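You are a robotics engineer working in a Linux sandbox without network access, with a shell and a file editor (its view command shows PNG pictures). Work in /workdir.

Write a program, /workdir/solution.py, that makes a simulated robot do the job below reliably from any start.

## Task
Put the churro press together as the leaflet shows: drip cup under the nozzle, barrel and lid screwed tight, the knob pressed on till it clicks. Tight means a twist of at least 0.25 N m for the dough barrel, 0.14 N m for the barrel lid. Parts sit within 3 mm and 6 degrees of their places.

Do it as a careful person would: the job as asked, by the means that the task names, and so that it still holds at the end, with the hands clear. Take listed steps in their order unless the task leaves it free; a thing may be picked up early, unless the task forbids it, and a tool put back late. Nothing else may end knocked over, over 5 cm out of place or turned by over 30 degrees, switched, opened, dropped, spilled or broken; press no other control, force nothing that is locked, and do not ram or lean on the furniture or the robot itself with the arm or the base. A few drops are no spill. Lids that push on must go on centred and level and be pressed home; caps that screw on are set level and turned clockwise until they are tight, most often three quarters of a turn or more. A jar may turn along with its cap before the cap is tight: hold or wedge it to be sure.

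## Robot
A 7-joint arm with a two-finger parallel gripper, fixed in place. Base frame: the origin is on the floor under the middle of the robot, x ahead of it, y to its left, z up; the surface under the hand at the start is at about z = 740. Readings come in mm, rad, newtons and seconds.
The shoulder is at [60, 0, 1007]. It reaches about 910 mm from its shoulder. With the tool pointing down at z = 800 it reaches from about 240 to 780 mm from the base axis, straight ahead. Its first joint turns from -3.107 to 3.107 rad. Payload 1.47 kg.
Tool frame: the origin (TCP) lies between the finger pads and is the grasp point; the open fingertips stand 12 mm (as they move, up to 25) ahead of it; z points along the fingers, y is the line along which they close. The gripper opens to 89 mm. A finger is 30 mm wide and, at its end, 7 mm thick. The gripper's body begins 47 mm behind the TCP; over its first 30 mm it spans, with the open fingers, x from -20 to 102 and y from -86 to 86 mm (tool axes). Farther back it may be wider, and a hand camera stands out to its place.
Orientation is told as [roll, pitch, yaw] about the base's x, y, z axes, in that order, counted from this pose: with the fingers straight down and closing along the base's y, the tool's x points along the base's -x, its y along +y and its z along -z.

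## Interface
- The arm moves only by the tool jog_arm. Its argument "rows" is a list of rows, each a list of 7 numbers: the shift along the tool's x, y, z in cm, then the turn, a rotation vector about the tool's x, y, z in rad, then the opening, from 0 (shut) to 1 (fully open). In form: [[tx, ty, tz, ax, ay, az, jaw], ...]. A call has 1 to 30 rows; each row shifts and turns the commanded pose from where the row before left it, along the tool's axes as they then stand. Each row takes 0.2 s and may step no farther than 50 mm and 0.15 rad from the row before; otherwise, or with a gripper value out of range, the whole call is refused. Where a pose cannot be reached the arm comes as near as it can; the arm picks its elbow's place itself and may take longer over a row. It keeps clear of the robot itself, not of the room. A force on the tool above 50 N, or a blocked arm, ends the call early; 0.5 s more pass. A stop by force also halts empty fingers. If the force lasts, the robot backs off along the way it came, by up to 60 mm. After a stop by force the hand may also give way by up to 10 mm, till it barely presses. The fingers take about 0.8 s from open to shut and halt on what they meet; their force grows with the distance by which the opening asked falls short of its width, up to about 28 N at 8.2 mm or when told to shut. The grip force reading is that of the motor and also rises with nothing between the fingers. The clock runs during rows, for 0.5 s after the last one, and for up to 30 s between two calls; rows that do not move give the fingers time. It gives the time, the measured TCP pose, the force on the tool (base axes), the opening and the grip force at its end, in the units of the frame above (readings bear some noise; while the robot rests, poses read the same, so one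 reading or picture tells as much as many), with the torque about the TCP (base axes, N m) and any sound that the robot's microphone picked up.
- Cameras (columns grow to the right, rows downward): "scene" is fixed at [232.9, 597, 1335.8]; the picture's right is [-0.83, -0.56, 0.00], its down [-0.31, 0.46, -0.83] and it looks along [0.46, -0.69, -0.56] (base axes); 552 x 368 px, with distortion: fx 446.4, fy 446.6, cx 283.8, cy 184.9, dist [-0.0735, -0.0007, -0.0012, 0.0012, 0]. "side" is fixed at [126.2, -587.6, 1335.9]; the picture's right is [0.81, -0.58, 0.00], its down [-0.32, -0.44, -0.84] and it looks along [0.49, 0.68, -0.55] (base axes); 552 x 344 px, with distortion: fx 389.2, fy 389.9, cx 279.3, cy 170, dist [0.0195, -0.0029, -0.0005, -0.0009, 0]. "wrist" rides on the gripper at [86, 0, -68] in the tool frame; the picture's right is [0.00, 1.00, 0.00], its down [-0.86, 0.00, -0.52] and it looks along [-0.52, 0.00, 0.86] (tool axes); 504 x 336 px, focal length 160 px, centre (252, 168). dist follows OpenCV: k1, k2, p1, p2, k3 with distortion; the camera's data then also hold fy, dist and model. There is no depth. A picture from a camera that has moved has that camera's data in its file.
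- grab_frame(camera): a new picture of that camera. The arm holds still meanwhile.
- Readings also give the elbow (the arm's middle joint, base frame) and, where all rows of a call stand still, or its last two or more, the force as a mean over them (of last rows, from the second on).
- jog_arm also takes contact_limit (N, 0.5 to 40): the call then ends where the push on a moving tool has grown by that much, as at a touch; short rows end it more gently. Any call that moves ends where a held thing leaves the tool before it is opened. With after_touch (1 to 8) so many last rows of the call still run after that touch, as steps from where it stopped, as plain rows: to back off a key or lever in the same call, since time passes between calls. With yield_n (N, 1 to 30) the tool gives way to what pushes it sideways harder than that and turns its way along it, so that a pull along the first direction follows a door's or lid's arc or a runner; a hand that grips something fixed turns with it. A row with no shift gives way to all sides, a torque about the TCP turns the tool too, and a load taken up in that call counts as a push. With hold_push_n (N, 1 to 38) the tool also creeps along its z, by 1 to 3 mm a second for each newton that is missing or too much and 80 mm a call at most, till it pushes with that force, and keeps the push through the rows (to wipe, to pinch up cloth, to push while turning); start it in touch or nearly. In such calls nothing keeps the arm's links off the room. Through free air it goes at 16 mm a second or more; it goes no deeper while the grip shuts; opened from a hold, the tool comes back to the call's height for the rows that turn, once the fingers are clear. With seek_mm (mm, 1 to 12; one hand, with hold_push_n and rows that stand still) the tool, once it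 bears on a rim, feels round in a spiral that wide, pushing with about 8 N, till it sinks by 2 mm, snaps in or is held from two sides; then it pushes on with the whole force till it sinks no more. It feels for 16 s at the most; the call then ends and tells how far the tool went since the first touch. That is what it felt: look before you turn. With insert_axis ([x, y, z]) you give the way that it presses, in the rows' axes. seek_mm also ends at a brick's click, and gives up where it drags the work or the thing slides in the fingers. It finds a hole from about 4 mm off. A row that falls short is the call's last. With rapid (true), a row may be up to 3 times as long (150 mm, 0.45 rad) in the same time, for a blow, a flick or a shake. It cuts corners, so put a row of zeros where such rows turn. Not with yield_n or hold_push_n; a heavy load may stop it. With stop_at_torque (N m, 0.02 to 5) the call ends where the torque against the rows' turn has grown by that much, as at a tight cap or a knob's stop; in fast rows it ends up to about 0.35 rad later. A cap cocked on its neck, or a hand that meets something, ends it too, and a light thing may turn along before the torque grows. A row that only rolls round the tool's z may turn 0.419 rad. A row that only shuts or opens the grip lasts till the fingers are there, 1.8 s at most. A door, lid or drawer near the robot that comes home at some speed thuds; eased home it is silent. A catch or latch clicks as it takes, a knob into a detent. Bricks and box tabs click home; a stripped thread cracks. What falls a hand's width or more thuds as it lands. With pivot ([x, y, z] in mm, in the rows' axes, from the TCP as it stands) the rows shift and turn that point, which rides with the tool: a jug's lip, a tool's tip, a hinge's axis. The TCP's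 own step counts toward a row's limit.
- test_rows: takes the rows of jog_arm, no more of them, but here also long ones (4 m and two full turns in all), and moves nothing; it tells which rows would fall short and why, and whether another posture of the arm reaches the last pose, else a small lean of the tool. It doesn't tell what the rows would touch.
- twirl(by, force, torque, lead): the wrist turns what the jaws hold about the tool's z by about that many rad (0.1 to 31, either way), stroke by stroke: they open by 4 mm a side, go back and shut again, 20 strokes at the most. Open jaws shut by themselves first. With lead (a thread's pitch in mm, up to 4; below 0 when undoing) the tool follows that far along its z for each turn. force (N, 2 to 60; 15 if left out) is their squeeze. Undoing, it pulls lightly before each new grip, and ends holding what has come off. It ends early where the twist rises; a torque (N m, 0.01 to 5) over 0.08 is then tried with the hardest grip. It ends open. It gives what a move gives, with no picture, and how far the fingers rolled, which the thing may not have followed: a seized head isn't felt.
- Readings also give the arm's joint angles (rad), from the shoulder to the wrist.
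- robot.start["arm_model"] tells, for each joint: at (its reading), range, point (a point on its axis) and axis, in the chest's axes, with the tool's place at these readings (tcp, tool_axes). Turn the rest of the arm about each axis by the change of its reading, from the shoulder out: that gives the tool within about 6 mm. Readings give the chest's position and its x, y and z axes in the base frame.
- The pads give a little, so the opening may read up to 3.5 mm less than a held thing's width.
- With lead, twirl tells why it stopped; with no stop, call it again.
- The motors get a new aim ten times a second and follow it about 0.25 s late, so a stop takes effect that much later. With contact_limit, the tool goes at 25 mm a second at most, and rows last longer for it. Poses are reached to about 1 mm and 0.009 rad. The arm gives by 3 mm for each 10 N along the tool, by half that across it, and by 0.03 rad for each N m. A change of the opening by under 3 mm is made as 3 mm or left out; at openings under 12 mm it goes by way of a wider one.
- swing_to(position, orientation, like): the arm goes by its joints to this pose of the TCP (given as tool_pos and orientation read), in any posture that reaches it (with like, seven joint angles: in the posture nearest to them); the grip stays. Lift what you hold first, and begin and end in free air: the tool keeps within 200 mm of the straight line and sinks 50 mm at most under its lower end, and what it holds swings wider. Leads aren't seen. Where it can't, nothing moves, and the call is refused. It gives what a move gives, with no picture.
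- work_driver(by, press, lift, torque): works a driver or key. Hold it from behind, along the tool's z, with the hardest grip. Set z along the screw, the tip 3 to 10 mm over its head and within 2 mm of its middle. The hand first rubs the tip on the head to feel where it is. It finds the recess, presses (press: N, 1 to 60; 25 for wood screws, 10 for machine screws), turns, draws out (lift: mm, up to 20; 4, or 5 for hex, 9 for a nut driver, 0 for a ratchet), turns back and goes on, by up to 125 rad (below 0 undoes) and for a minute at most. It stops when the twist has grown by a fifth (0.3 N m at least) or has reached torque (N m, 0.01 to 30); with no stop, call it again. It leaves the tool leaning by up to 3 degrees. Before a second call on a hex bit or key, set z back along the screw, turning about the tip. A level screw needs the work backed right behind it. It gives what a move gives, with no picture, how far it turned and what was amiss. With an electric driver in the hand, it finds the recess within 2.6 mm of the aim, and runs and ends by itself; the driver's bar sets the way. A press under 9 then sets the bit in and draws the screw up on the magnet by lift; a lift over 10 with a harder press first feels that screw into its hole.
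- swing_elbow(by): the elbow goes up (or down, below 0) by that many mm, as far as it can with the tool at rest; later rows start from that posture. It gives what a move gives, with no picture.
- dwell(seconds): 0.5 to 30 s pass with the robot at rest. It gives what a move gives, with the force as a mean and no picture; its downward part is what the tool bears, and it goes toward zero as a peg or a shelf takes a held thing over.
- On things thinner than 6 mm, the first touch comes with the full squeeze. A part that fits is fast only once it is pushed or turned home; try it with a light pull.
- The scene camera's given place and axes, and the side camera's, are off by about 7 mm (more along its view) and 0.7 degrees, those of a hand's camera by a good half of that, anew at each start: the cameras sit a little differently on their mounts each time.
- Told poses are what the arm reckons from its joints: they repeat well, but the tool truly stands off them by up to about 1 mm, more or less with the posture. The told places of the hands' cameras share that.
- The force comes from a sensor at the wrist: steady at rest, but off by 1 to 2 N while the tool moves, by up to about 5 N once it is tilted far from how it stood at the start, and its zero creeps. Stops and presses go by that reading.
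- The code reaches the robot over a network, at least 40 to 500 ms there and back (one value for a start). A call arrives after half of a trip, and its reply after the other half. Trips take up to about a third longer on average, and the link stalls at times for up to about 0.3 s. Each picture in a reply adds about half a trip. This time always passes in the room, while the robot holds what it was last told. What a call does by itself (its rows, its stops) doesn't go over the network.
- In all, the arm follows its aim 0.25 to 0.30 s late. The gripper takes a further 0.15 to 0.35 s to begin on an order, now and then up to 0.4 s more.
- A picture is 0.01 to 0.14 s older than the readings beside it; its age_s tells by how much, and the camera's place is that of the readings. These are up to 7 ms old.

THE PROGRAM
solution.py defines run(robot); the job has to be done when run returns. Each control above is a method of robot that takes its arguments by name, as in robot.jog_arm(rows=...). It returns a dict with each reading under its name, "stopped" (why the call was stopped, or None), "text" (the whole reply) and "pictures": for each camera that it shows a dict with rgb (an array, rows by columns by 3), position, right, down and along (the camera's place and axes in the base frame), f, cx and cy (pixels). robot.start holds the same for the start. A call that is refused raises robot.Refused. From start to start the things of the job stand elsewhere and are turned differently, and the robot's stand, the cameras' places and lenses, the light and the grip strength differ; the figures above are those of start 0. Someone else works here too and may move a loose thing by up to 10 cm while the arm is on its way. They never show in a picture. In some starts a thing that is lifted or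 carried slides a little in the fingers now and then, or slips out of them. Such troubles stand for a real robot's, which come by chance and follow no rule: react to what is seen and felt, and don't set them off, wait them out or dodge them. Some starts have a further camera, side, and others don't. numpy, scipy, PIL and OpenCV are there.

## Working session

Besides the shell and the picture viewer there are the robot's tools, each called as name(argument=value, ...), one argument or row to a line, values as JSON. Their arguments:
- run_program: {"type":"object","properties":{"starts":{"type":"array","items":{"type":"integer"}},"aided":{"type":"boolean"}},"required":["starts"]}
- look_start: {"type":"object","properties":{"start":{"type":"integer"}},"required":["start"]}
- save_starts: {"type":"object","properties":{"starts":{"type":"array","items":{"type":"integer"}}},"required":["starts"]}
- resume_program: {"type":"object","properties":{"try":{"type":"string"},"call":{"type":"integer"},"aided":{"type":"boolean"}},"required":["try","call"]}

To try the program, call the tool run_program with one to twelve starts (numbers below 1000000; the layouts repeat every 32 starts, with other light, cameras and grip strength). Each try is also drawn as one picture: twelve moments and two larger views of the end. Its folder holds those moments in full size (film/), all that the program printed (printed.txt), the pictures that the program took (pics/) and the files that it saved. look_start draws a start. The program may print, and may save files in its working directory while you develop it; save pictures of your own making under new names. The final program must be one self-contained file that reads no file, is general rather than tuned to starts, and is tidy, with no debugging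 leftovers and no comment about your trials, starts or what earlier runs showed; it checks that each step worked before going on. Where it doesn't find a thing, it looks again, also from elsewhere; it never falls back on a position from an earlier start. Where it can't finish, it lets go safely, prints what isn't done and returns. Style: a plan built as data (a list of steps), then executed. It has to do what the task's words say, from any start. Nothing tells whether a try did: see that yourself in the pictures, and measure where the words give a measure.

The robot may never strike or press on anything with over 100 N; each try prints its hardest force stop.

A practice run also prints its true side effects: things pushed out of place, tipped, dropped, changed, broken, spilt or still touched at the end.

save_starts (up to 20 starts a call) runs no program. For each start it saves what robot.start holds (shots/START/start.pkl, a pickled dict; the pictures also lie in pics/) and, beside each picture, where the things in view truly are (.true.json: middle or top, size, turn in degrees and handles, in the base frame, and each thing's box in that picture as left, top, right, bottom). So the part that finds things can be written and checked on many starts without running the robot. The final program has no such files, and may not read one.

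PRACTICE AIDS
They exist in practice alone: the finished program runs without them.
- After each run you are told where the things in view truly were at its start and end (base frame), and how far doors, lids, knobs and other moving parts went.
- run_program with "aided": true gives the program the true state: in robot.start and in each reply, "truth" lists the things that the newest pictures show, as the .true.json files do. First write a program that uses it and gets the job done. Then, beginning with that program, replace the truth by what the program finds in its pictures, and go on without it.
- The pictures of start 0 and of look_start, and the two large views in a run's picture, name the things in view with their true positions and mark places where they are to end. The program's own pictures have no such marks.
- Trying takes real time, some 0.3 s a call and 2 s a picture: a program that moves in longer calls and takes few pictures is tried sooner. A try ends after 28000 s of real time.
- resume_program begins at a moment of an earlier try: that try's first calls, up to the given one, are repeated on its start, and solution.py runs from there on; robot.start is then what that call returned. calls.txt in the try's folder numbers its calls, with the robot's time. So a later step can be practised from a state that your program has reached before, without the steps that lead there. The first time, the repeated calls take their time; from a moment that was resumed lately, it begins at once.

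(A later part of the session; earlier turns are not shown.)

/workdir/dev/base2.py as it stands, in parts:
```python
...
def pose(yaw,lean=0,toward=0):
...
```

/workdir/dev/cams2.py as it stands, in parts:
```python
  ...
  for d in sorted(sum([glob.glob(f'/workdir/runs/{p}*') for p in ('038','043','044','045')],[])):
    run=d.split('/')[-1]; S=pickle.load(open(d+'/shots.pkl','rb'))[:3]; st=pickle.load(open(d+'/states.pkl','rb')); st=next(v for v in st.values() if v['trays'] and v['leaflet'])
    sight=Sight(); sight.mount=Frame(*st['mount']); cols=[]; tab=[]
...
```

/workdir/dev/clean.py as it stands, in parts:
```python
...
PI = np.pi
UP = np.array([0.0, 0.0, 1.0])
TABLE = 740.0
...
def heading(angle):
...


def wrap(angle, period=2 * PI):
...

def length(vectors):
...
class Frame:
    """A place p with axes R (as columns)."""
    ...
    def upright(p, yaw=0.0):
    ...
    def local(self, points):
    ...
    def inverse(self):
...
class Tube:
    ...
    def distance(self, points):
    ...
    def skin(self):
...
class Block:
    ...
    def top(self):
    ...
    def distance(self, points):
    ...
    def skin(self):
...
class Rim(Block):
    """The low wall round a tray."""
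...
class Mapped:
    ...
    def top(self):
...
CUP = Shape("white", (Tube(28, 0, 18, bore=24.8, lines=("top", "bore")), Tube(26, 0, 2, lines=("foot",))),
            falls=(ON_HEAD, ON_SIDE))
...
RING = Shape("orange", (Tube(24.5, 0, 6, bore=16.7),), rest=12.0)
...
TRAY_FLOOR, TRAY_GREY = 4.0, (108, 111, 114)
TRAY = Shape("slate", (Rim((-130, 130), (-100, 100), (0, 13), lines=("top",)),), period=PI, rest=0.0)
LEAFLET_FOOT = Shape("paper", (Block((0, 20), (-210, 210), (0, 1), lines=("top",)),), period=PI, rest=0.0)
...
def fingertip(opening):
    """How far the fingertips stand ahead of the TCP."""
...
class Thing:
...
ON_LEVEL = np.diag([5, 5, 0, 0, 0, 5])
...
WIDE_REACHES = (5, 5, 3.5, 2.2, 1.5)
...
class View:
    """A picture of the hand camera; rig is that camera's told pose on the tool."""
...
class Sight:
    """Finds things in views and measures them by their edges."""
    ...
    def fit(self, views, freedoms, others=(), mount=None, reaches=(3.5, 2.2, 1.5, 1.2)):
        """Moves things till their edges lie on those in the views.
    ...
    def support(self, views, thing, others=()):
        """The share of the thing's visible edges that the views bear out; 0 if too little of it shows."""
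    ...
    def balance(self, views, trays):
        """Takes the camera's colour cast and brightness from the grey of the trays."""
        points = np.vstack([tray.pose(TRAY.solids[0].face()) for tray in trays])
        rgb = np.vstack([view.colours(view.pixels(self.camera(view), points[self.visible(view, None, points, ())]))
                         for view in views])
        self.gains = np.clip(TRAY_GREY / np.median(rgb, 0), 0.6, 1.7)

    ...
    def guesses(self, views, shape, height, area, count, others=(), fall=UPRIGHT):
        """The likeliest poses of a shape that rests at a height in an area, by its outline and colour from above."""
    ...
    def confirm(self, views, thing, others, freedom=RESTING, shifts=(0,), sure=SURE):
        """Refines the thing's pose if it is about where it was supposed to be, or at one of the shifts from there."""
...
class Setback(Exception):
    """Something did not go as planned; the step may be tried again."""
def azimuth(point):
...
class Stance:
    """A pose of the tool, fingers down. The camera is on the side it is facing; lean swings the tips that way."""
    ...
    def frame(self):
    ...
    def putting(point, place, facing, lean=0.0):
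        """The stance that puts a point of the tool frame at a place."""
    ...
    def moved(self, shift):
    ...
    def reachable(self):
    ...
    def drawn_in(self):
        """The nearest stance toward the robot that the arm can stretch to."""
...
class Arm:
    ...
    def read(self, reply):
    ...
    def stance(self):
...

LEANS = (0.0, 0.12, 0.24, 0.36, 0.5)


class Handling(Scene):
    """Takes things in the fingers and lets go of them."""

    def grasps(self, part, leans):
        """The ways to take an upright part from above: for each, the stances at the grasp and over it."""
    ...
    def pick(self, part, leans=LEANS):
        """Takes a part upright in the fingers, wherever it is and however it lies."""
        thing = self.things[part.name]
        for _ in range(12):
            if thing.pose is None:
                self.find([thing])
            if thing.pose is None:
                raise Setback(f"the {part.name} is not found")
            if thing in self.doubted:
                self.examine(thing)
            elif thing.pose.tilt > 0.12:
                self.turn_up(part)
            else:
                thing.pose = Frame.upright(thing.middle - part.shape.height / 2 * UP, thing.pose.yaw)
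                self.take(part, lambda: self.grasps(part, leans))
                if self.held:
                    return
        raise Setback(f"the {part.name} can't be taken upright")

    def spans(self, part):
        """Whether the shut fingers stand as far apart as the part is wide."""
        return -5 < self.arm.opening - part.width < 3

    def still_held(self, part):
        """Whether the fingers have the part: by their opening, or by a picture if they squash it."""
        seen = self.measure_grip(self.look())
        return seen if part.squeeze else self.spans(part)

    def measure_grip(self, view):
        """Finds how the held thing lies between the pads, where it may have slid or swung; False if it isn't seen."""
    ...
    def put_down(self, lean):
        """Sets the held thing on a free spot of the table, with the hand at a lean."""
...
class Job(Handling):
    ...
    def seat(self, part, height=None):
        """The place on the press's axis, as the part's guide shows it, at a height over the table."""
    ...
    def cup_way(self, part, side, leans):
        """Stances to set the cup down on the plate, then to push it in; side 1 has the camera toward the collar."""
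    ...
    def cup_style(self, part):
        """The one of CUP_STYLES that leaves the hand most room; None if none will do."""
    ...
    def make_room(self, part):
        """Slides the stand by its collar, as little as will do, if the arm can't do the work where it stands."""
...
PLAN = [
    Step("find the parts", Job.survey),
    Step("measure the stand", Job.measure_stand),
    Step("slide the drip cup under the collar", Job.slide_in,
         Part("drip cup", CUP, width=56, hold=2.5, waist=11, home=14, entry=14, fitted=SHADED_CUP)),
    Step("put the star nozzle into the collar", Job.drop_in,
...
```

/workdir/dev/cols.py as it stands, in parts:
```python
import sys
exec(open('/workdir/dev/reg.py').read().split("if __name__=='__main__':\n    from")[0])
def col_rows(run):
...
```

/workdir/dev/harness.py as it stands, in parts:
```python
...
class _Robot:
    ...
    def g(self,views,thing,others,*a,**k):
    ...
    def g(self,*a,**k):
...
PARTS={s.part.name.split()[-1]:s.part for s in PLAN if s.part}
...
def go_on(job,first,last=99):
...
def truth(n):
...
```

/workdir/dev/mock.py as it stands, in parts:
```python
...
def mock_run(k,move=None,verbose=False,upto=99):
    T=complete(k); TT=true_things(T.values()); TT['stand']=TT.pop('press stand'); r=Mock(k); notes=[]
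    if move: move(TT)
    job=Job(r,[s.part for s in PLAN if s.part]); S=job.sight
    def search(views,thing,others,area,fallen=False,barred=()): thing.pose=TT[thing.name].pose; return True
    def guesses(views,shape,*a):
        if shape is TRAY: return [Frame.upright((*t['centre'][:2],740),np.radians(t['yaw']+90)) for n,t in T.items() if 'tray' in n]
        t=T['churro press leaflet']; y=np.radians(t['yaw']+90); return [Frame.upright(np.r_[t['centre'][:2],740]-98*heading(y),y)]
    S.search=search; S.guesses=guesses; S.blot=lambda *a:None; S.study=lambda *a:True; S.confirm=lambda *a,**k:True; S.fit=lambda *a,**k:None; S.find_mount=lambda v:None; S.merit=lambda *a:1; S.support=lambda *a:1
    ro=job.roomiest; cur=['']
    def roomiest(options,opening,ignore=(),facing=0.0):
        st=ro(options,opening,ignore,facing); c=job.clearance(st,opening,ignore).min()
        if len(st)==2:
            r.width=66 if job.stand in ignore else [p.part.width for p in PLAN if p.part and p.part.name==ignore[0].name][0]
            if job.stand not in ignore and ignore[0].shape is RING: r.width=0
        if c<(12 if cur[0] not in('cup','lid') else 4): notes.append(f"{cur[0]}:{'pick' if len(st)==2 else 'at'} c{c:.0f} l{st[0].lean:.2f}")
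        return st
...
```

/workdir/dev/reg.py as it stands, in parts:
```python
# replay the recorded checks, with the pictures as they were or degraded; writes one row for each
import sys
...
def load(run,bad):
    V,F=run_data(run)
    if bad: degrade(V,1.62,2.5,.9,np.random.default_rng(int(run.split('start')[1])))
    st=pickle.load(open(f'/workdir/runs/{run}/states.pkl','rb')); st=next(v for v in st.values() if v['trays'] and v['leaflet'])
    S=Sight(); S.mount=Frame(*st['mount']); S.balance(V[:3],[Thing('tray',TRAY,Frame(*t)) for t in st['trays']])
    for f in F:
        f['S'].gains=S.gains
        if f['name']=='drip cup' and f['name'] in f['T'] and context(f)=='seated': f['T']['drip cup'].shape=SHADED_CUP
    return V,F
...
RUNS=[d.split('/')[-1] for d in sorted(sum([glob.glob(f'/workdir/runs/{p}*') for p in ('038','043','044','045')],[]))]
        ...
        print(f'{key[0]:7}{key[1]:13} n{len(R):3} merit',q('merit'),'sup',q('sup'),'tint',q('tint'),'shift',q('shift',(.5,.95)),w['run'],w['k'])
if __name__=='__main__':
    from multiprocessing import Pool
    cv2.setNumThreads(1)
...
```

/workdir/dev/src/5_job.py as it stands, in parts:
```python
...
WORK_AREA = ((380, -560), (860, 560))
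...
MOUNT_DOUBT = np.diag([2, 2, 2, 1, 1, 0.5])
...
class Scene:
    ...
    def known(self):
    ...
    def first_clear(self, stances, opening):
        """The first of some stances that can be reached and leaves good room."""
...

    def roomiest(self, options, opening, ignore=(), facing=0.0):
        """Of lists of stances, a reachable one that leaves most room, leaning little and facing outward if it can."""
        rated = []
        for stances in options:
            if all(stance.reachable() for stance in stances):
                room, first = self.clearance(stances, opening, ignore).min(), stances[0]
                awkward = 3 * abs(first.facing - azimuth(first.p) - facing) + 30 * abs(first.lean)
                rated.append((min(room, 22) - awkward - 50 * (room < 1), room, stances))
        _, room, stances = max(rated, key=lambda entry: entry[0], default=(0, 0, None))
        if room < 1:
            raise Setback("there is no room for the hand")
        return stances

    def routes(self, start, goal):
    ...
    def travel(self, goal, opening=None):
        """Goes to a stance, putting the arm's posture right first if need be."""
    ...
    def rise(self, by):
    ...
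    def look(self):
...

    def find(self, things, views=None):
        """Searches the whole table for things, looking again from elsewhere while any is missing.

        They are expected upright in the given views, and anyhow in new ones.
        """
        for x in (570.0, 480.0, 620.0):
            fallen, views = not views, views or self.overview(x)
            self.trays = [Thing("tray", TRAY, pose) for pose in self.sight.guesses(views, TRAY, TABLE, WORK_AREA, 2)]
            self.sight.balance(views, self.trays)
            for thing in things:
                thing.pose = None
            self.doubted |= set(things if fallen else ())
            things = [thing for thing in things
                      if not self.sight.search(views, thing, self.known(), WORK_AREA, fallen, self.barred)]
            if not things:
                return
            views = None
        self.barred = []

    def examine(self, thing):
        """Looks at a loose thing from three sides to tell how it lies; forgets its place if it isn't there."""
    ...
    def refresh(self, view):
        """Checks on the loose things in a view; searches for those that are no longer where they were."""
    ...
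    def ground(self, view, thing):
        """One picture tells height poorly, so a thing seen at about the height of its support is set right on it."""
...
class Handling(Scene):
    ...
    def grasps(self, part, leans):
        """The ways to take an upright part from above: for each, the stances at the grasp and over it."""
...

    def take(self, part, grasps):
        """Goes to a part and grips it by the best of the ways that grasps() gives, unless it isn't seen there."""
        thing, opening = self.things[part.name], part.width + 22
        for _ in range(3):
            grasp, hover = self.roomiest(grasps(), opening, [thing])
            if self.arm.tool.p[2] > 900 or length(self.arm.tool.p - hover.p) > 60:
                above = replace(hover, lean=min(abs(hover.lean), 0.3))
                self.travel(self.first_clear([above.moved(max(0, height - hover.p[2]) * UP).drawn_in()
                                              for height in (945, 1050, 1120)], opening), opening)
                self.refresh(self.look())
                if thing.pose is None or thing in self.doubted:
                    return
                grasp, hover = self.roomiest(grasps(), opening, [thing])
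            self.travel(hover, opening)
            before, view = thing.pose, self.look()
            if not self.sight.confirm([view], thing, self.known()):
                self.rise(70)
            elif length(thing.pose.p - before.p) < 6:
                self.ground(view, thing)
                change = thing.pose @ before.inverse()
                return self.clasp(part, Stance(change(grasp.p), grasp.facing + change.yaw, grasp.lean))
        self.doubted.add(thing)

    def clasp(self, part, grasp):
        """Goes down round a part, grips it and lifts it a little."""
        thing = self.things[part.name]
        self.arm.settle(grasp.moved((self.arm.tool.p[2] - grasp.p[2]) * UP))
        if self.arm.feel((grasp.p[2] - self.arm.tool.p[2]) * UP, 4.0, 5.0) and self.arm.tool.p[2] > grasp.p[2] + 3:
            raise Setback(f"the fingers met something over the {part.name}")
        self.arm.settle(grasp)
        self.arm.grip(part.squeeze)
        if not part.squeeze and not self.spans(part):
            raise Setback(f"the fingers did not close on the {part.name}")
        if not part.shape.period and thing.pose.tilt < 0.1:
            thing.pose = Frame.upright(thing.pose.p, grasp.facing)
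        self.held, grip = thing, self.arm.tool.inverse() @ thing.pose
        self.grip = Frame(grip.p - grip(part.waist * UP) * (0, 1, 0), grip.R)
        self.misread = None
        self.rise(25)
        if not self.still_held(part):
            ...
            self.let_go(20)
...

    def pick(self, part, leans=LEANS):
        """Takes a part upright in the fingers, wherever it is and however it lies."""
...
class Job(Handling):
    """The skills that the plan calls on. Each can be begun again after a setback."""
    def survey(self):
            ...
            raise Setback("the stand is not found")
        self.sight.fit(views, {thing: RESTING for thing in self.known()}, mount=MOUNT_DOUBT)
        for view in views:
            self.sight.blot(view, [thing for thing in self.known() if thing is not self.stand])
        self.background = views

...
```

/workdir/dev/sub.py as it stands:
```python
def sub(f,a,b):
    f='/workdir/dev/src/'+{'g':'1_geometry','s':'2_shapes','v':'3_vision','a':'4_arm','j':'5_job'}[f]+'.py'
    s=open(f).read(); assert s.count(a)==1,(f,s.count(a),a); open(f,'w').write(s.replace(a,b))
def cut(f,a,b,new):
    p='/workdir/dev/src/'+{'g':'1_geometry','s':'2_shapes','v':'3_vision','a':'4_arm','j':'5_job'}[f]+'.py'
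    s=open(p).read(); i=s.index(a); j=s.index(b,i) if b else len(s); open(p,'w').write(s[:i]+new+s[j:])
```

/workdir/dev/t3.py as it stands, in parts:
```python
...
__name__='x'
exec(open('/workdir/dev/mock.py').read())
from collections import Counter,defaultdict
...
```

View /workdir/dev/a.png

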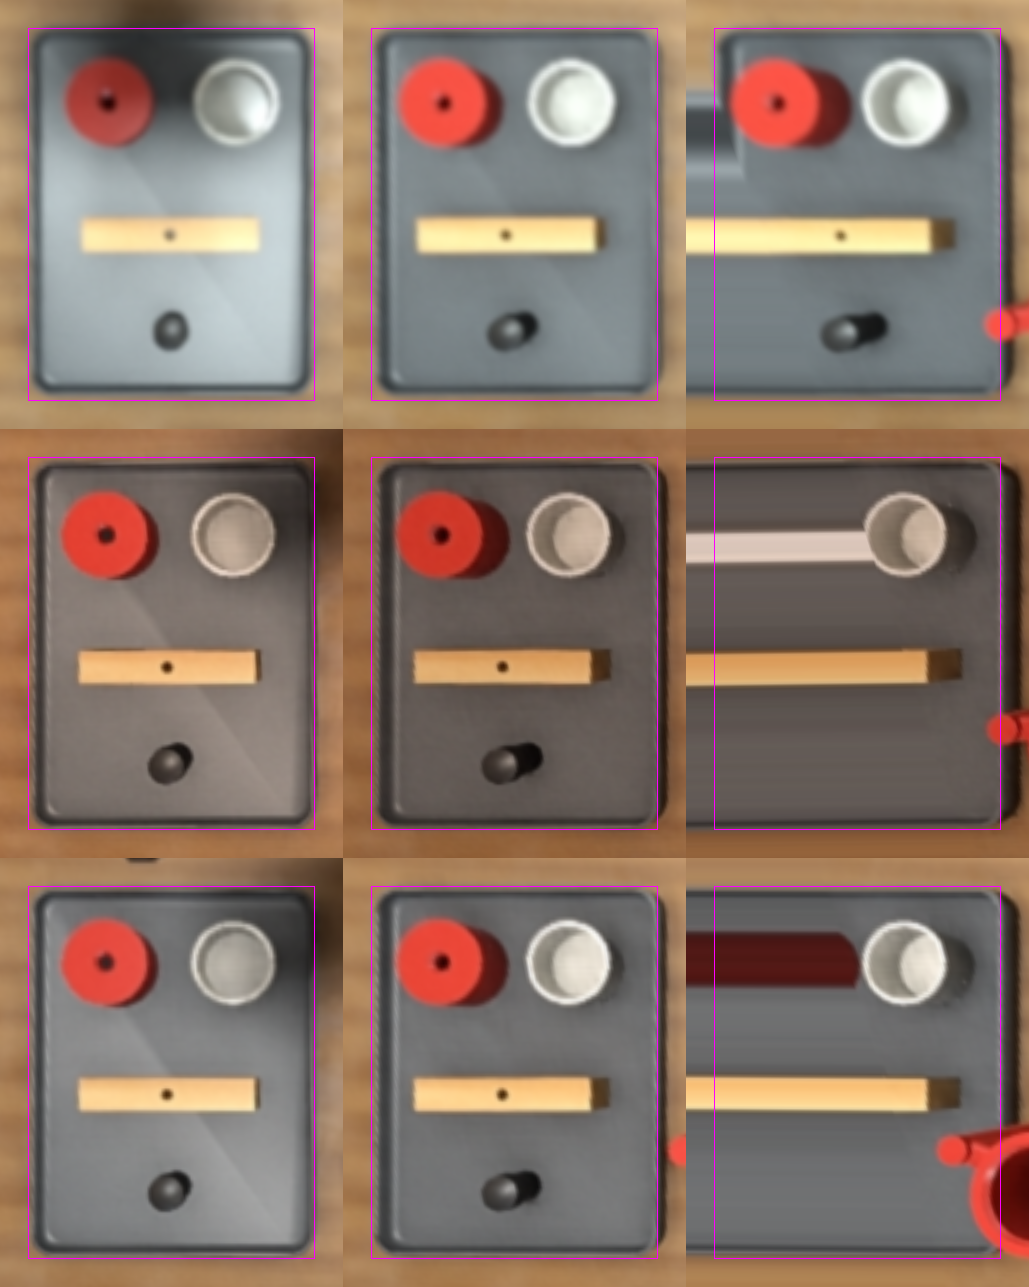

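```bash
cd /workdir; cat > /tmp/v.py <<'E'
exec(open('/workdir/dev/reg.py').read().split("if __name__=='__main__':\n    from")[0])
D=[]
for run in RUNS[::2]+['051_start279','051_start206','051_start225']:
    d=f'/workdir/runs/{run}/'; S3=pickle.load(open(d+'shots.pkl','rb'))[:3]; V=[View(s['pictures']['wrist'],Frame(*s['rig']),88.7) for s in S3]
    tr={t['name']:t for s in S3 for t in s['truth'] if 'tray' in t['name']}
    st=pickle.load(open(d+'states.pkl','rb')); st=next(v for v in st.values() if v['trays'] and v['leaflet']); S=Sight(); S.mount=Frame(*st['mount'])
    for t in st['trays']:
        c=min(tr.values(),key=lambda x:length(np.array(x['centre'][:2])-t[0][:2]),default=None)
        if c is not None and length(np.array(c['centre'][:2])-t[0][:2])<50: D.append((V,S,Frame(*t),c))
for inset,z in product((0,1.5,3,4.5),(2,5,8,11)):
    sh=replace(TRAY,solids=(Rim((-130+inset,130-inset),(-100+inset,100-inset),(0,z),lines=('top',)),)); E=[]; sup=[]
    for V,S,P,c in D:
        T=Thing('tray',sh,P); S.fit(V,{T:ON_LEVEL},reaches=WIDE_REACHES); sup.append(S.support(V,T))
        E.append(np.r_[T.pose.p[:2]-c['centre'][:2],np.degrees(wrap(T.pose.yaw-np.radians(c['yaw'])-PI/2,PI))])
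    E=np.array(E); print(inset,z,E.mean(0),E.std(0),np.abs(E).max(0),np.quantile(sup,[0,.5]))
E
OMP_NUM_THREADS=1 python /tmp/v.py
```

```text
0 2 [ 0.03 -0.13  0.09] [1.17 1.1  0.24] [3.91 3.14 0.52] [0.52 0.6 ]
0 5 [-0.58  0.43  0.01] [0.85 1.76 0.22] [2.63 4.23 0.59] [0.51 0.6 ]
0 8 [-1.49  0.9   0.03] [0.92 1.89 0.27] [3.44 7.13 0.6 ] [0.39 0.54]
0 11 [-2.72  0.88  0.14] [1.32 1.65 0.26] [4.98 3.85 0.63] [0.35 0.45]
1.5 2 [-0.44  0.22  0.02] [3.   1.34 0.22] [5.3  2.89 0.5 ] [0.41 0.62]
1.5 5 [-0.24  0.75  0.16] [1.71 2.21 0.4 ] [5.66 4.36 1.43] [0.44 0.54]
1.5 8 [-0.62  1.34 -0.05] [0.83 2.89 0.28] [2.77 6.47 0.9 ] [0.51 0.63]
1.5 11 [-1.31 -0.01  0.02] [0.87 1.01 0.21] [3.22 2.23 0.51] [0.53 0.65]
3 2 [-0.28  0.97 -0.01] [3.09 1.78 0.45] [5.21 4.27 1.58] [0.4  0.53]
3 5 [-0.71  0.93  0.06] [3.05 1.89 0.25] [5.32 3.85 0.56] [0.5 0.6]
3 8 [-0.42  1.25  0.06] [2.14 2.63 0.62] [5.6  5.22 1.71] [0.43 0.51]
3 11 [-0.61  0.47 -0.05] [0.81 1.83 0.25] [2.59 5.43 0.67] [0.53 0.62]
4.5 2 [-0.01  0.63 -0.01] [1.34 1.62 0.45] [5.58 4.2  1.59] [0.42 0.55]
4.5 5 [0.05 0.4  0.09] [2.94 1.06 0.47] [5.59 2.56 1.91] [0.42 0.5 ]
4.5 8 [-0.58 -0.01  0.02] [3.13 2.39 0.21] [5.14 3.44 0.49] [0.57 0.67]
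4.5 11 [-0.11  0.44  0.05] [2.55 3.62 0.3 ] [5.59 5.22 1.45] [0.49 0.62]
```

```bash
cd /workdir; cat > /tmp/ed.py <<'E'
exec(open('/workdir/dev/sub.py').read())
sub('s','(0, 13), lines=("top",)),), period=PI','(0, 13), lines=("foot",)),), period=PI')
sub('v','np.clip(TRAY_GREY / np.median(rgb, 0), 0.6, 1.7)','TRAY_GREY / np.clip(np.median(rgb, 0), 65, 185)')
sub('j','''            self.trays = [Thing("tray", TRAY, pose) for pose in self.sight.guesses(views, TRAY, TABLE, WORK_AREA, 2)]
            self.sight.balance(views, self.trays)
''','''            self.find_trays(views)
''')
sub('j','''    def find(self, things, views=None):
''','''    def find_trays(self, views):
        self.trays = [Thing("tray", TRAY, pose) for pose in self.sight.guesses(views, TRAY, TABLE, WORK_AREA, 2)]
        self.sight.fit(views, {tray: ON_LEVEL for tray in self.trays}, reaches=WIDE_REACHES)
        self.sight.balance(views, self.trays)

    def find(self, things, views=None):
''')
sub('j','''mount=MOUNT_DOUBT)
        for view in views:
''','''mount=MOUNT_DOUBT)
        self.find_trays(views)
        for view in views:
''')
sub('j','''    def roomiest(self, options, opening, ignore=(), facing=0.0):
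        """Of lists of stances, a reachable one that leaves most room, leaning little and facing outward if it can."""
''','''    def roomiest(self, options, opening, ignore=(), facing=0.0, least=1.0):
        """Of lists of stances, a reachable one that leaves most room, leaning little and facing outward if it can."""
''')
sub('j','50 * (room < 1), room','50 * (room < least), room')
sub('j','''        if room < 1:
            raise Setback("there is no room for the hand")
        return stances
''','''        if room < least:
            raise Setback("there is no room for the hand")
        return stances
''')
cut('j','    def take(self, part, grasps):','    def clasp(','''    def best_grasp(self, part, grasps):
        """The roomiest of some ways to take a part, with the widest opening that there is room for; None if none."""
        for spare, least in ((22, 7), (14, 4), (9, 2)):
            with suppress(Setback):
                opening = part.width + spare
                return *self.roomiest(grasps(), opening, [self.things[part.name]], least=least), opening
        return None

    def take(self, part, grasps):
        """Goes to a part and grips it by the best of the ways that grasps() gives; False if there is no room to.

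        The hand stays empty if the part isn't seen there.
        """
        thing, looked = self.things[part.name], False
        for _ in range(6):
            if not (best := self.best_grasp(part, grasps)):
                return False
            grasp, hover, opening = best
            if not looked and (self.arm.tool.p[2] > 900 or length(self.arm.tool.p - hover.p) > 60):
                above = replace(hover, lean=min(abs(hover.lean), 0.3))
                self.travel(self.first_clear([above.moved(max(0, height - hover.p[2]) * UP).drawn_in()
                                              for height in (945, 1050, 1120)], opening), opening)
                self.refresh(self.look())
                if thing.pose is None or thing in self.doubted:
                    return True
                looked = True
                continue
            self.travel(hover, opening)
            before, view, looked = thing.pose, self.look(), False
            if not self.sight.confirm([view], thing, self.known()):
                self.rise(70)
            elif length(thing.pose.p - before.p) < 6:
                self.ground(view, thing)
                change = thing.pose @ before.inverse()
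                self.clasp(part, Stance(change(grasp.p), grasp.facing + change.yaw, grasp.lean))
                return True
        self.doubted.add(thing)
        return True

''')
E
python /tmp/ed.py; sed -n '/def take/,/def clasp/p' dev/src/5_job.py | head -5
```

```text
    def take(self, part, grasps):
        """Goes to a part and grips it by the best of the ways that grasps() gives; False if there is no room to.

        The hand stays empty if the part isn't seen there.
        """
```

```bash
cd /workdir; cat > /tmp/ed.py <<'E'
exec(open('/workdir/dev/sub.py').read())
cut('j','    def best_grasp(','    def clasp(','''    def best_grasp(self, part, grasps):
        """The roomiest of some ways to take a part, and the widest opening that there is good room for."""
        for spare, least in ((22, 7), (14, 4), (9, 2)):
            with suppress(Setback):
                opening = part.width + spare
                return *self.roomiest(grasps(), opening, [self.things[part.name]], least=least), opening
        raise Cramped(f"there is no room to take the {part.name}")

    def take(self, part, grasps):
        """Goes to a part and grips it by the best of the ways that grasps() gives, unless it isn't seen there."""
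        thing = self.things[part.name]
        for _ in range(3):
            grasp, hover, opening = self.best_grasp(part, grasps)
            if self.arm.tool.p[2] > 900 or length(self.arm.tool.p - hover.p) > 60:
                above = replace(hover, lean=min(abs(hover.lean), 0.3))
                self.travel(self.first_clear([above.moved(max(0, height - hover.p[2]) * UP).drawn_in()
                                              for height in (945, 1050, 1120)], opening), opening)
                self.refresh(self.look())
                if thing.pose is None or thing in self.doubted:
                    return
                grasp, hover, opening = self.best_grasp(part, grasps)
            self.travel(hover, opening)
            before, view = thing.pose, self.look()
            if not self.sight.confirm([view], thing, self.known()):
                self.rise(70)
            elif length(thing.pose.p - before.p) < 6:
                self.ground(view, thing)
                change = thing.pose @ before.inverse()
                return self.clasp(part, Stance(change(grasp.p), grasp.facing + change.yaw, grasp.lean))
        self.doubted.add(thing)

''')
sub('j','''                self.take(part, lambda: self.grasps(part, leans))
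                if self.held:
                    return
        raise Setback(f"the {part.name} can't be taken upright")
''','''                try:
                    self.take(part, lambda: self.grasps(part, leans))
                except Cramped:
                    self.bring_out(part)
                if self.held:
                    return
        raise Setback(f"the {part.name} can't be taken upright")

    def bring_out(self, part):
        """Moves a part from a cramped place to a free spot, taking it at any lean and, if need be, by its very top."""
        high = replace(part, hold=max(part.hold, part.shape.height - 8))
        self.take(part, lambda: [*self.grasps(part, ANY_LEAN), *self.grasps(high, ANY_LEAN)])
        if self.held:
            self.put_down(self.arm.stance.lean)
''')
sub('j','''LEANS = (0.0, 0.12, 0.24, 0.36, 0.5)
''','''LEANS = (0.0, 0.12, 0.24, 0.36, 0.5)
ANY_LEAN = (-0.5, -0.25, 0.0, 0.25, 0.5, 0.7)


class Cramped(Setback):
    """A part lies where the hand can't take it as it should."""
''')
E
python /tmp/ed.py; python - <<'E'
s=open('/workdir/dev/mock.py').read()
s=s.replace("def roomiest(options,opening,ignore=(),facing=0.0):\n        st=ro(options,opening,ignore,facing)","def roomiest(options,opening,ignore=(),facing=0.0,least=1.):\n        st=ro(options,opening,ignore,facing,least)")
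s=s.replace("if c<(12 if cur[0] not in('cup','lid') else 4): notes.append(f\"{cur[0]}:{'pick' if len(st)==2 else 'at'} c{c:.0f} l{st[0].lean:.2f}\")","if c<12: notes.append(f\"{cur[0]}:{'pick' if len(st)==2 else 'at'} c{c:.0f} o{opening:.0f} l{st[0].lean:.2f}\")")
s=s.replace("if len(st)==2:\n","if len(st)==2 and ignore:\n")
s=s.replace("S.blot=lambda","S.balance=S.blot=lambda")
open('/workdir/dev/mock.py','w').write(s)
E
export OMP_NUM_THREADS=1 OPENBLAS_NUM_THREADS=1; (python dev/mock.py 'range(0,32,2)' > /tmp/m0 &  python dev/mock.py 'range(1,32,2)' > /tmp/m1; wait); sort -n /tmp/m0 /tmp/m1 | cut -c1-200; cat dev/t3.py
```

```text
0 | n166 t303 cpu20 | cup:pick c5 o70 l0.30 | slid0 0.3 | lid:pick c7 o80 l0.36
1 | n166 t303 cpu18 | cup:pick c5 o70 l0.30 | slid0 0.3 | lid:pick c7 o80 l0.36
2 | n166 t308 cpu19 | cup:pick c5 o70 l0.30 | slid0 0.3 | lid:pick c9 o80 l0.36
3 | n166 t315 cpu19 | cup:pick c5 o70 l0.30 | slid0 0.3 | lid:pick c9 o80 l0.36
4 | n166 t303 cpu19 | cup:pick c5 o70 l0.30 | slid0 0.3 | lid:pick c7 o80 l0.36
5 | n166 t305 cpu20 | cup:pick c5 o70 l0.30 | slid0 0.3 | lid:pick c7 o80 l0.36
6 | n164 t300 cpu17 | cup:pick c6 o70 l0.00 | slid0 -0.27 | lid:pick c7 o80 l0.36
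7 | n166 t311 cpu21 | cup:pick c5 o70 l0.00 | slid0 -0.27 | lid:pick c7 o80 l0.36
8 | n166 t308 cpu18 | cup:pick c5 o70 l0.30 | slid0 0.3 | lid:pick c9 o80 l0.36
9 | n173 t328 cpu20 | cup:pick c6 o70 l0.00 | slid30 -0.22 | lid:pick c9 o80 l0.36
10 | n166 t304 cpu18 | cup:pick c5 o70 l0.30 | slid0 0.3 | lid:pick c7 o80 l0.36
11 | n168 t309 cpu17 | cup:pick c5 o70 l0.30 | slid0 0.3 | lid:pick c7 o80 l0.36
12 | n166 t302 cpu20 | cup:pick c5 o70 l0.30 | slid0 0.3 | lid:pick c7 o80 l0.36
13 | n166 t302 cpu18 | cup:pick c5 o70 l0.30 | slid0 0.3 | lid:pick c7 o80 l0.36
14 | n166 t305 cpu15 | cup:pick c5 o70 l0.30 | slid0 0.3 | lid:pick c7 o80 l0.36
15 | n166 t307 cpu17 | cup:pick c4 o70 l0.30 | slid0 0.3 | lid:pick c9 o80 l0.36
16 | n166 t303 cpu17 | cup:pick c5 o70 l0.30 | slid0 0.3 | lid:pick c7 o80 l0.36
17 | n166 t306 cpu19 | cup:pick c5 o70 l0.30 | slid0 0.3 | lid:pick c9 o80 l0.36
18 | n164 t301 cpu19 | cup:pick c5 o70 l0.00 | slid0 -0.27 | lid:pick c7 o80 l0.36
19 | n166 t302 cpu21 | cup:pick c5 o70 l0.30 | slid0 0.3 | lid:pick c7 o80 l0.36
20 | n166 t302 cpu18 | cup:pick c5 o70 l0.30 | slid0 0.3 | lid:pick c7 o80 l0.36
21 | n173 t323 cpu21 | cup:pick c5 o70 l0.00 | slid35 -0.22 | lid:pick c7 o80 l0.36
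22 | n169 t310 cpu18 | cup:pick c5 o70 l0.30 | slid0 0.3 | lid:pick c7 o80 l0.36
23 | n173 t327 cpu19 | cup:pick c5 o70 l0.00 | slid30 -0.22 | lid:pick c9 o80 l0.36
24 | n166 t303 cpu16 | cup:pick c5 o70 l0.30 | slid0 0.3 | lid:pick c7 o80 l0.36
25 | n164 t308 cpu14 | cup:pick c5 o70 l0.30 | slid0 0.3 | lid:pick c7 o80 l0.36
26 | n166 t307 cpu12 | cup:pick c5 o70 l0.30 | slid0 0.3 | lid:pick c7 o80 l0.36
27 | n166 t306 cpu12 | cup:pick c5 o70 l0.30 | slid0 0.3 | lid:pick c7 o80 l0.36
28 | n166 t303 cpu16 | cup:pick c5 o70 l0.30 | slid0 0.3 | lid:pick c7 o80 l0.36
29 | n175 t330 cpu13 | cup:pick c5 o70 l0.30 | slid15 0.3 | lid:pick c9 o80 l0.36
30 | n166 t303 cpu19 | cup:pick c5 o70 l0.30 | slid0 0.3 | lid:pick c7 o80 l0.36
31 | n166 t312 cpu19 | cup:pick c5 o70 l0.30 | slid0 0.3 | lid:pick c9 o80 l0.36
import sys
args=sys.argv[1:]
__name__='x'
exec(open('/workdir/dev/mock.py').read())
from collections import Counter,defaultdict
R=defaultdict(Counter)
for k in eval(args[0]):
    rng=np.random.default_rng(k); job,r,notes=mock_run(k,upto=2); job.make_room(PLAN[2].part)
    for step in PLAN[2:]:
        part=step.part; t=job.things[part.name]; o=t.pose; tips=job.seat(part,part.entry+part.hold+12)
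        leans=[l for l in LEANS if Stance.putting((0,0,fingertip(part.width)),tips+15*l*UP,azimuth(tips),l).reachable()]
        if part.shape is CUP: leans=[job.cup_way(part,*job.cup_style(part))[0].lean]
        for rep in range(6):
            for _ in range(200):
                s=rng.uniform(55,100)*heading(rng.uniform(0,2*PI)); t.pose=Frame(o.p+s-8*UP*(t.shape is RING),o.R)
                sk=t.skin(); inside=any((np.abs(x.pose.local(t.pose.p)[:2])<(130,100)).all() for x in job.trays)
                if inside and min(x.distance(sk).min() for x in job.trays)>5 and min(x.distance(sk).min() for x in job.known() if x is not t)>15: break
            else: continue
            try: g=Job.roomiest(job,job.grasps(part,leans),part.width+22,[t])[0]; R[part.name][round(g.lean,2)]+=1
            except Setback: R[part.name]['FAIL']+=1; print(k,part.name,s[:2].round(),t.pose.p[:2].round(),leans[-1])
        t.pose=Frame.upright(job.seat(part),job.stand.pose.yaw+PI/2); job.mounted.append(t)
for n,c in R.items(): print(n,dict(c))
```

```bash
cd /workdir; cat > /tmp/ed.py <<'E'
exec(open('/workdir/dev/sub.py').read())
sub('j','for spare, least in ((22, 7), (14, 4), (9, 2)):','for spare, least in ((22 if part.width < 50 else 14, 4), (9, 2)):')
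sub('j','"""The roomiest of some ways to take a part, and the widest opening that there is good room for."""','"""The roomiest of some ways to take a part, and its opening, which is narrow if room is scarce."""')
E
python /tmp/ed.py; cat > dev/t3.py <<'E'
# one part moved at random inside its tray: does the planning cope?
import sys
args=sys.argv[1:]
__name__='x'
exec(open('/workdir/dev/mock.py').read())
for k in eval(args[0]):
    rng=np.random.default_rng(k); job,r,notes=mock_run(k,upto=2); job.make_room(PLAN[2].part); out=[]
    job.travel=lambda *a:None
    for step in PLAN[2:]:
        part=step.part; t=job.things[part.name]; o=t.pose; tips=job.seat(part,part.entry+part.hold+12)
        leans=[l for l in LEANS if Stance.putting((0,0,fingertip(part.width)),tips+15*l*UP,azimuth(tips),l).reachable()]
        if part.shape is CUP: leans=[job.cup_way(part,*job.cup_style(part))[0].lean]
        skins={x:x.skin() for x in job.known()}
        for rep in range(4):
            for _ in range(60):
                s=rng.uniform(25,100)*heading(rng.uniform(0,2*PI)); t.pose=Frame.upright(o.p+s-8*UP*(t.shape is RING),o.yaw+rng.uniform(-.2,.2))
                if not any((np.abs(x.pose.local(t.pose.p)[:2])<(115,85)).all() for x in job.trays): continue
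                sk=t.skin()
                if min(x.distance(sk).min() for x in job.trays)>1 and min(x.distance(sk).min() for x in job.known() if x is not t)>5: break
            else: continue
            try: g=job.best_grasp(part,lambda:job.grasps(part,leans)); out.append(f"{g[0].lean:.1f}"+'n'*(g[2]==part.width+9))
            except Cramped:
                high=replace(part,hold=max(part.hold,part.shape.height-8))
                try: job.best_grasp(part,lambda:[*job.grasps(part,ANY_LEAN),*job.grasps(high,ANY_LEAN)]); out.append(f'OUT {part.name}')
                except Cramped: out.append(f'FAIL {part.name} {s[:2].round()} {t.pose.p[:2].round()}')
        t.pose=Frame.upright(job.seat(part),job.stand.pose.yaw+PI/2); job.mounted.append(t)
    print(k,*out,flush=True)
E
export OMP_NUM_THREADS=1 OPENBLAS_NUM_THREADS=1; python dev/mock.py '[0,3]'; (timeout 480 python dev/t3.py 'range(0,32,2)' > /tmp/m0 & timeout 480 python dev/t3.py 'range(1,32,2)' > /tmp/m1; wait); sort -n /tmp/m0 /tmp/m1 | sed 's/ 0\.0\b//g' | cut -c1-260
```

```text
0 | n166 t303 cpu19 | cup:pick c5 o70 l0.30 | slid0 0.3 | lid:pick c6 o72 l0.00
3 | n166 t311 cpu12 | cup:pick c5 o70 l0.30 | slid0 0.3 | lid:pick c7 o72 l0.00
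0 0.3 0.3 0.3 0.3 0.2 0.2 0.1 0.1 0.5 FAIL cross handle [40. 19.] [ 700. -251.] 0.4n 0.1
1 0.3n OUT drip cup 0.3 0.3 0.1 0.1 0.1 0.1 0.1
2 0.3n 0.3 0.3 0.3 0.1 0.1 0.2 0.1 0.5 0.1 0.1 0.1 0.1 OUT barrel lid 0.1 0.1 0.1
3 0.3 0.3 0.3 0.3 0.5 0.2 0.2 0.1 0.2n 0.2 0.1 0.2
4 0.3 OUT drip cup 0.3 0.3 0.5 0.2 0.0n OUT sealing ring 0.1 FAIL cross handle [ 33. -22.] [ 688. -292.] FAIL cross handle [ 33. -19.] [ 688. -289.]
5 OUT drip cup 0.3 0.3 0.3 0.2 0.1 OUT sealing ring 0.1 0.2 0.1 0.1 0.4 0.4 0.4
6 0.0n 0.1 0.1 0.1 0.1 0.2 0.0n 0.1 0.4
7 0.1 0.1 0.4 OUT sealing ring 0.1 0.1 0.2 0.2 0.1 0.1 0.1
8 0.3 0.3n 0.3 0.3n 0.2 0.5 0.2 0.5 0.1 0.4 0.4 0.1
9 0.2 0.5 0.2 0.5 0.1 0.1 0.1 0.1 0.1
10 0.3 0.3 0.3 0.3n 0.1 0.1 0.1 0.0n 0.1 0.1 0.5 0.5
11 0.3n 0.3 0.3 0.3 0.1 0.5 0.5n 0.1 0.1 0.1 0.1 0.1 0.1
12 0.3 0.3 0.3 0.3 0.1 0.1 0.5 0.1 0.1 0.1 0.0n 0.2
13 0.3 OUT drip cup 0.3 0.3 0.2 0.1 0.5 0.1 0.1 0.1 0.1 0.1 0.1 FAIL cross handle [32. -7.] [ 692. -277.] 0.1
14 0.3 0.3n 0.3 0.3n 0.1 0.2 0.1 0.1 0.1 0.1 0.1 0.1 0.2 0.1
15 0.3 0.3 0.3 0.3 0.5 0.1 0.2 0.5 0.1 0.1 0.1 0.4 0.1 0.1
16 0.3 0.3 0.3 0.3 0.1 0.1 0.1 0.2n
17 0.3 0.3 0.3 0.3 0.1 0.1 0.1 FAIL cross handle [ 36. -11.] [ 696. -231.] 0.4
18 0.1 0.1 OUT sealing ring 0.1 0.4 0.1 0.4 0.5
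19 0.3 0.3 OUT drip cup 0.3 0.5 0.1 OUT sealing ring 0.5n 0.1 0.1 0.1 0.1
20 0.3 0.3 0.3 0.3n 0.1 0.2 0.1 0.4 0.4 0.1 0.2 0.1 0.2 0.2 0.5 0.4
21 0.0n 0.1 0.1 0.2 0.4 0.2 0.1
22 0.3 0.3n 0.3 0.3 0.2 0.5 OUT sealing ring 0.1 0.1 0.1 0.1 0.1 0.1 0.1n 0.2
23 0.4 0.1 OUT barrel lid FAIL cross handle [ 36. -11.] [ 696. -231.] 0.1
24 0.3 0.3 0.3 0.3 0.2 0.1 0.5 0.1 0.1 0.1 OUT cross handle
25 0.3 0.3 0.3 0.3 0.1 0.1 0.5 0.2 0.5 0.1 0.2 0.1
26 0.3 0.3 0.3 0.3 0.1 0.1 0.1 0.4n
27 0.3 0.3 OUT drip cup 0.3 0.1 0.1 0.0n OUT sealing ring 0.1 0.1 0.4
28 0.3 0.3 0.3 0.3 0.5 0.1 0.4 0.0n OUT sealing ring 0.1 0.2 0.1 0.1 0.4 0.4 FAIL cross handle [ 36. -11.] [ 696. -189.] 0.4
30 0.3 0.3 0.3 0.3 0.1 0.2 0.1 0.1 0.5 0.2 0.1 0.5
```

```bash
cd /workdir; cat > /tmp/ed.py <<'E'
exec(open('/workdir/dev/sub.py').read())
cut('j','    def bring_out(self, part):','        if self.held:\n            self.put_down(self.arm.stance.lean)\n\n    def spans','''    def bring_out(self, part):
        """Moves a part from a cramped place to a free spot, taking it at any lean, by its very top or near an end."""
        shifts = [0 * UP, max(0, part.shape.height - 8 - part.hold) * UP]
        if part.shape.period:
            shifts += [way * self.things[part.name].pose.R[:, 0] for way in (-42, 42)]
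        self.take(part, lambda: [[stance.moved(shift) for stance in stances]
                                 for stances, shift in product(self.grasps(part, ANY_LEAN), shifts)])
''')
E
python /tmp/ed.py; sed -n '/def pick/,/def spans/p' dev/src/5_job.py
cat dev/exp.sh; cat > dev/e4.py <<'E'
def _run2(robot):
    job=Job(robot,[s.part for s in PLAN if s.part]); go_on(job,0,2)
    for n in ('cup','handle','lid','nozzle'):
        part=PARTS[n]; orig=job.best_grasp
        if n=='handle':
            job.best_grasp=lambda p,g:orig(p,lambda:grasps_end(g))
            grasps_end=lambda g:[x for x in g() if length((x[0].frame((0,0,20))-job.things[part.name].pose.p)[:2])>35]
        else:
            job.best_grasp=lambda p,g:orig(p,lambda:[x for i,x in enumerate(g()) if i%2 and abs(x[0].lean)>.2])
        job.bring_out(part); job.best_grasp=orig
        job.pick(part); print(n,truth(n),job.held and job.held.name); job.put_down(job.arm.stance.lean); job.examine(job.things[part.name]); print(truth(n))
run=_run2
E
head -20 dev/e3.py
```

```text
    def pick(self, part, leans=LEANS):
        """Takes a part upright in the fingers, wherever it is and however it lies."""
        thing = self.things[part.name]
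        for _ in range(12):
            if thing.pose is None:
                self.find([thing])
            if thing.pose is None:
                raise Setback(f"the {part.name} is not found")
            if thing in self.doubted:
                self.examine(thing)
            elif thing.pose.tilt > 0.12:
                self.turn_up(part)
            else:
                thing.pose = Frame.upright(thing.middle - part.shape.height / 2 * UP, thing.pose.yaw)
                try:
                    self.take(part, lambda: self.grasps(part, leans))
                except Cramped:
                    self.bring_out(part)
                if self.held:
                    return
        raise Setback(f"the {part.name} can't be taken upright")

    def bring_out(self, part):
        """Moves a part from a cramped place to a free spot, taking it at any lean, by its very top or near an end."""
        shifts = [0 * UP, max(0, part.shape.height - 8 - part.hold) * UP]
        if part.shape.period:
            shifts += [way * self.things[part.name].pose.R[:, 0] for way in (-42, 42)]
        self.take(part, lambda: [[stance.moved(shift) for stance in stances]
                                 for stances, shift in product(self.grasps(part, ANY_LEAN), shifts)])
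        if self.held:
            self.put_down(self.arm.stance.lean)

    def spans(self, part):
#!/bin/bash
# usage: dev/exp.sh file.py  -> clean + file (defines run) + harness
cd /workdir; cat dev/src/[0-9]*.py $1 dev/harness.py > solution.py

import os
def run(robot):
    j=Job(robot,PARTS.values()); a=j.arm; go_on(j,0,1); j.measured=True; seed=int(j.stand.pose.p[0]*7+j.stand.pose.p[1]*3); rng=np.random.default_rng(seed)
    names=NAMES[seed%len(NAMES)]
    for n in names:
        P=PARTS[n]; t=j.things[P.name]; _say('@@@@',n)
        try:
            j.pick(P,[0.0,0.12,.24]); home=t.pose.p.copy(); h=rng.uniform(60,115)
            j.rise(h); a.move(replace(a.stance,lean=a.stance.lean+rng.choice([-1,1])*rng.uniform(.35,.6)).drawn_in()); a.grip(a.opening+14); a.grip(0)
            robot.dwell(seconds=2); robot.grab_frame(camera='scene'); fell=truth(n); c0=robot.n
        except Setback as e: print(n,'setup',e); a.grip(WIDE); j.held=None; j.recover(P); continue
        for k in range(2):
            try:
                j.recover(P); j.pick(P,[0.0,0.12,.24]); j.look(); break
            except (Setback,robot.Refused) as e: print('  ',e)
        print(n,f'h{h+25:.0f} call',c0,'fell',*fell,'->',truth(n)[1],'held' if j.held else 'NOT HELD',_err(t)[:19] if j.held else '',robot.n-c0,'calls')
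        if j.held:
            try:
                j.travel(j.carrying(np.r_[home[:2],TABLE+P.shape.rest+8],a.stance.facing)); a.feel(-12*UP,1.5,3); j.let_go(14); j.rise(P.shape.height)
```

```bash
cd /workdir; ls; ls dev; wc -l dev/src/*; cat dev/e4.py; cat dev/build.sh dev/exp.sh
```

```text
dev
pics
runs
shots
solution.py
start0
a.png
b.png
base.py
base2.py
both.py
build.sh
c.png
cal.json
cams.pkl
cams.py
cams2.py
clean.py
col.py
cols.py
cup.py
e1.py
e2.py
e3.py
e4.py
ed.py
exp.sh
fallen.py
false0.pkl
false1.pkl
g1.py
geo.py
grip.py
harness.py
lay.py
leaf.png
lg.sh
lib.py
m0.txt
m1.txt
m2.txt
m_scene.png
m_side.png
m_wrist.png
mock.py
mont.py
reg.py
reg0.pkl
reg1.pkl
reg2.py
reg3.py
res.py
sh.py
slides.py
sm.sh
src
src_028
src_037
sub.py
surv.py
t.py
t1.py
t2.py
t3.py
var0.pkl
var1.pkl
  268 dev/src/1_geometry.py
  125 dev/src/2_shapes.py
  304 dev/src/3_vision.py
  188 dev/src/4_arm.py
  982 dev/src/5_job.py
 1867 total
def _run2(robot):
    job=Job(robot,[s.part for s in PLAN if s.part]); go_on(job,0,2)
    for n in ('cup','handle','lid','nozzle'):
        part=PARTS[n]; orig=job.best_grasp
        if n=='handle':
            job.best_grasp=lambda p,g:orig(p,lambda:grasps_end(g))
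            grasps_end=lambda g:[x for x in g() if length((x[0].frame((0,0,20))-job.things[part.name].pose.p)[:2])>35]
        else:
            job.best_grasp=lambda p,g:orig(p,lambda:[x for i,x in enumerate(g()) if i%2 and abs(x[0].lean)>.2])
        job.bring_out(part); job.best_grasp=orig
        job.pick(part); print(n,truth(n),job.held and job.held.name); job.put_down(job.arm.stance.lean); job.examine(job.things[part.name]); print(truth(n))
run=_run2
#!/bin/bash
cd /workdir; cat dev/src/[0-9]*.py > dev/clean.py
if [ "$1" = final ]; then cp dev/clean.py solution.py; else cat dev/clean.py dev/harness.py > solution.py; fi
python -c "import ast;ast.parse(open('solution.py').read())" && python -m pyflakes dev/clean.py 2>/dev/null; wc -l solution.py
#!/bin/bash
# usage: dev/exp.sh file.py  -> clean + file (defines run) + harness
cd /workdir; cat dev/src/[0-9]*.py $1 dev/harness.py > solution.py
```

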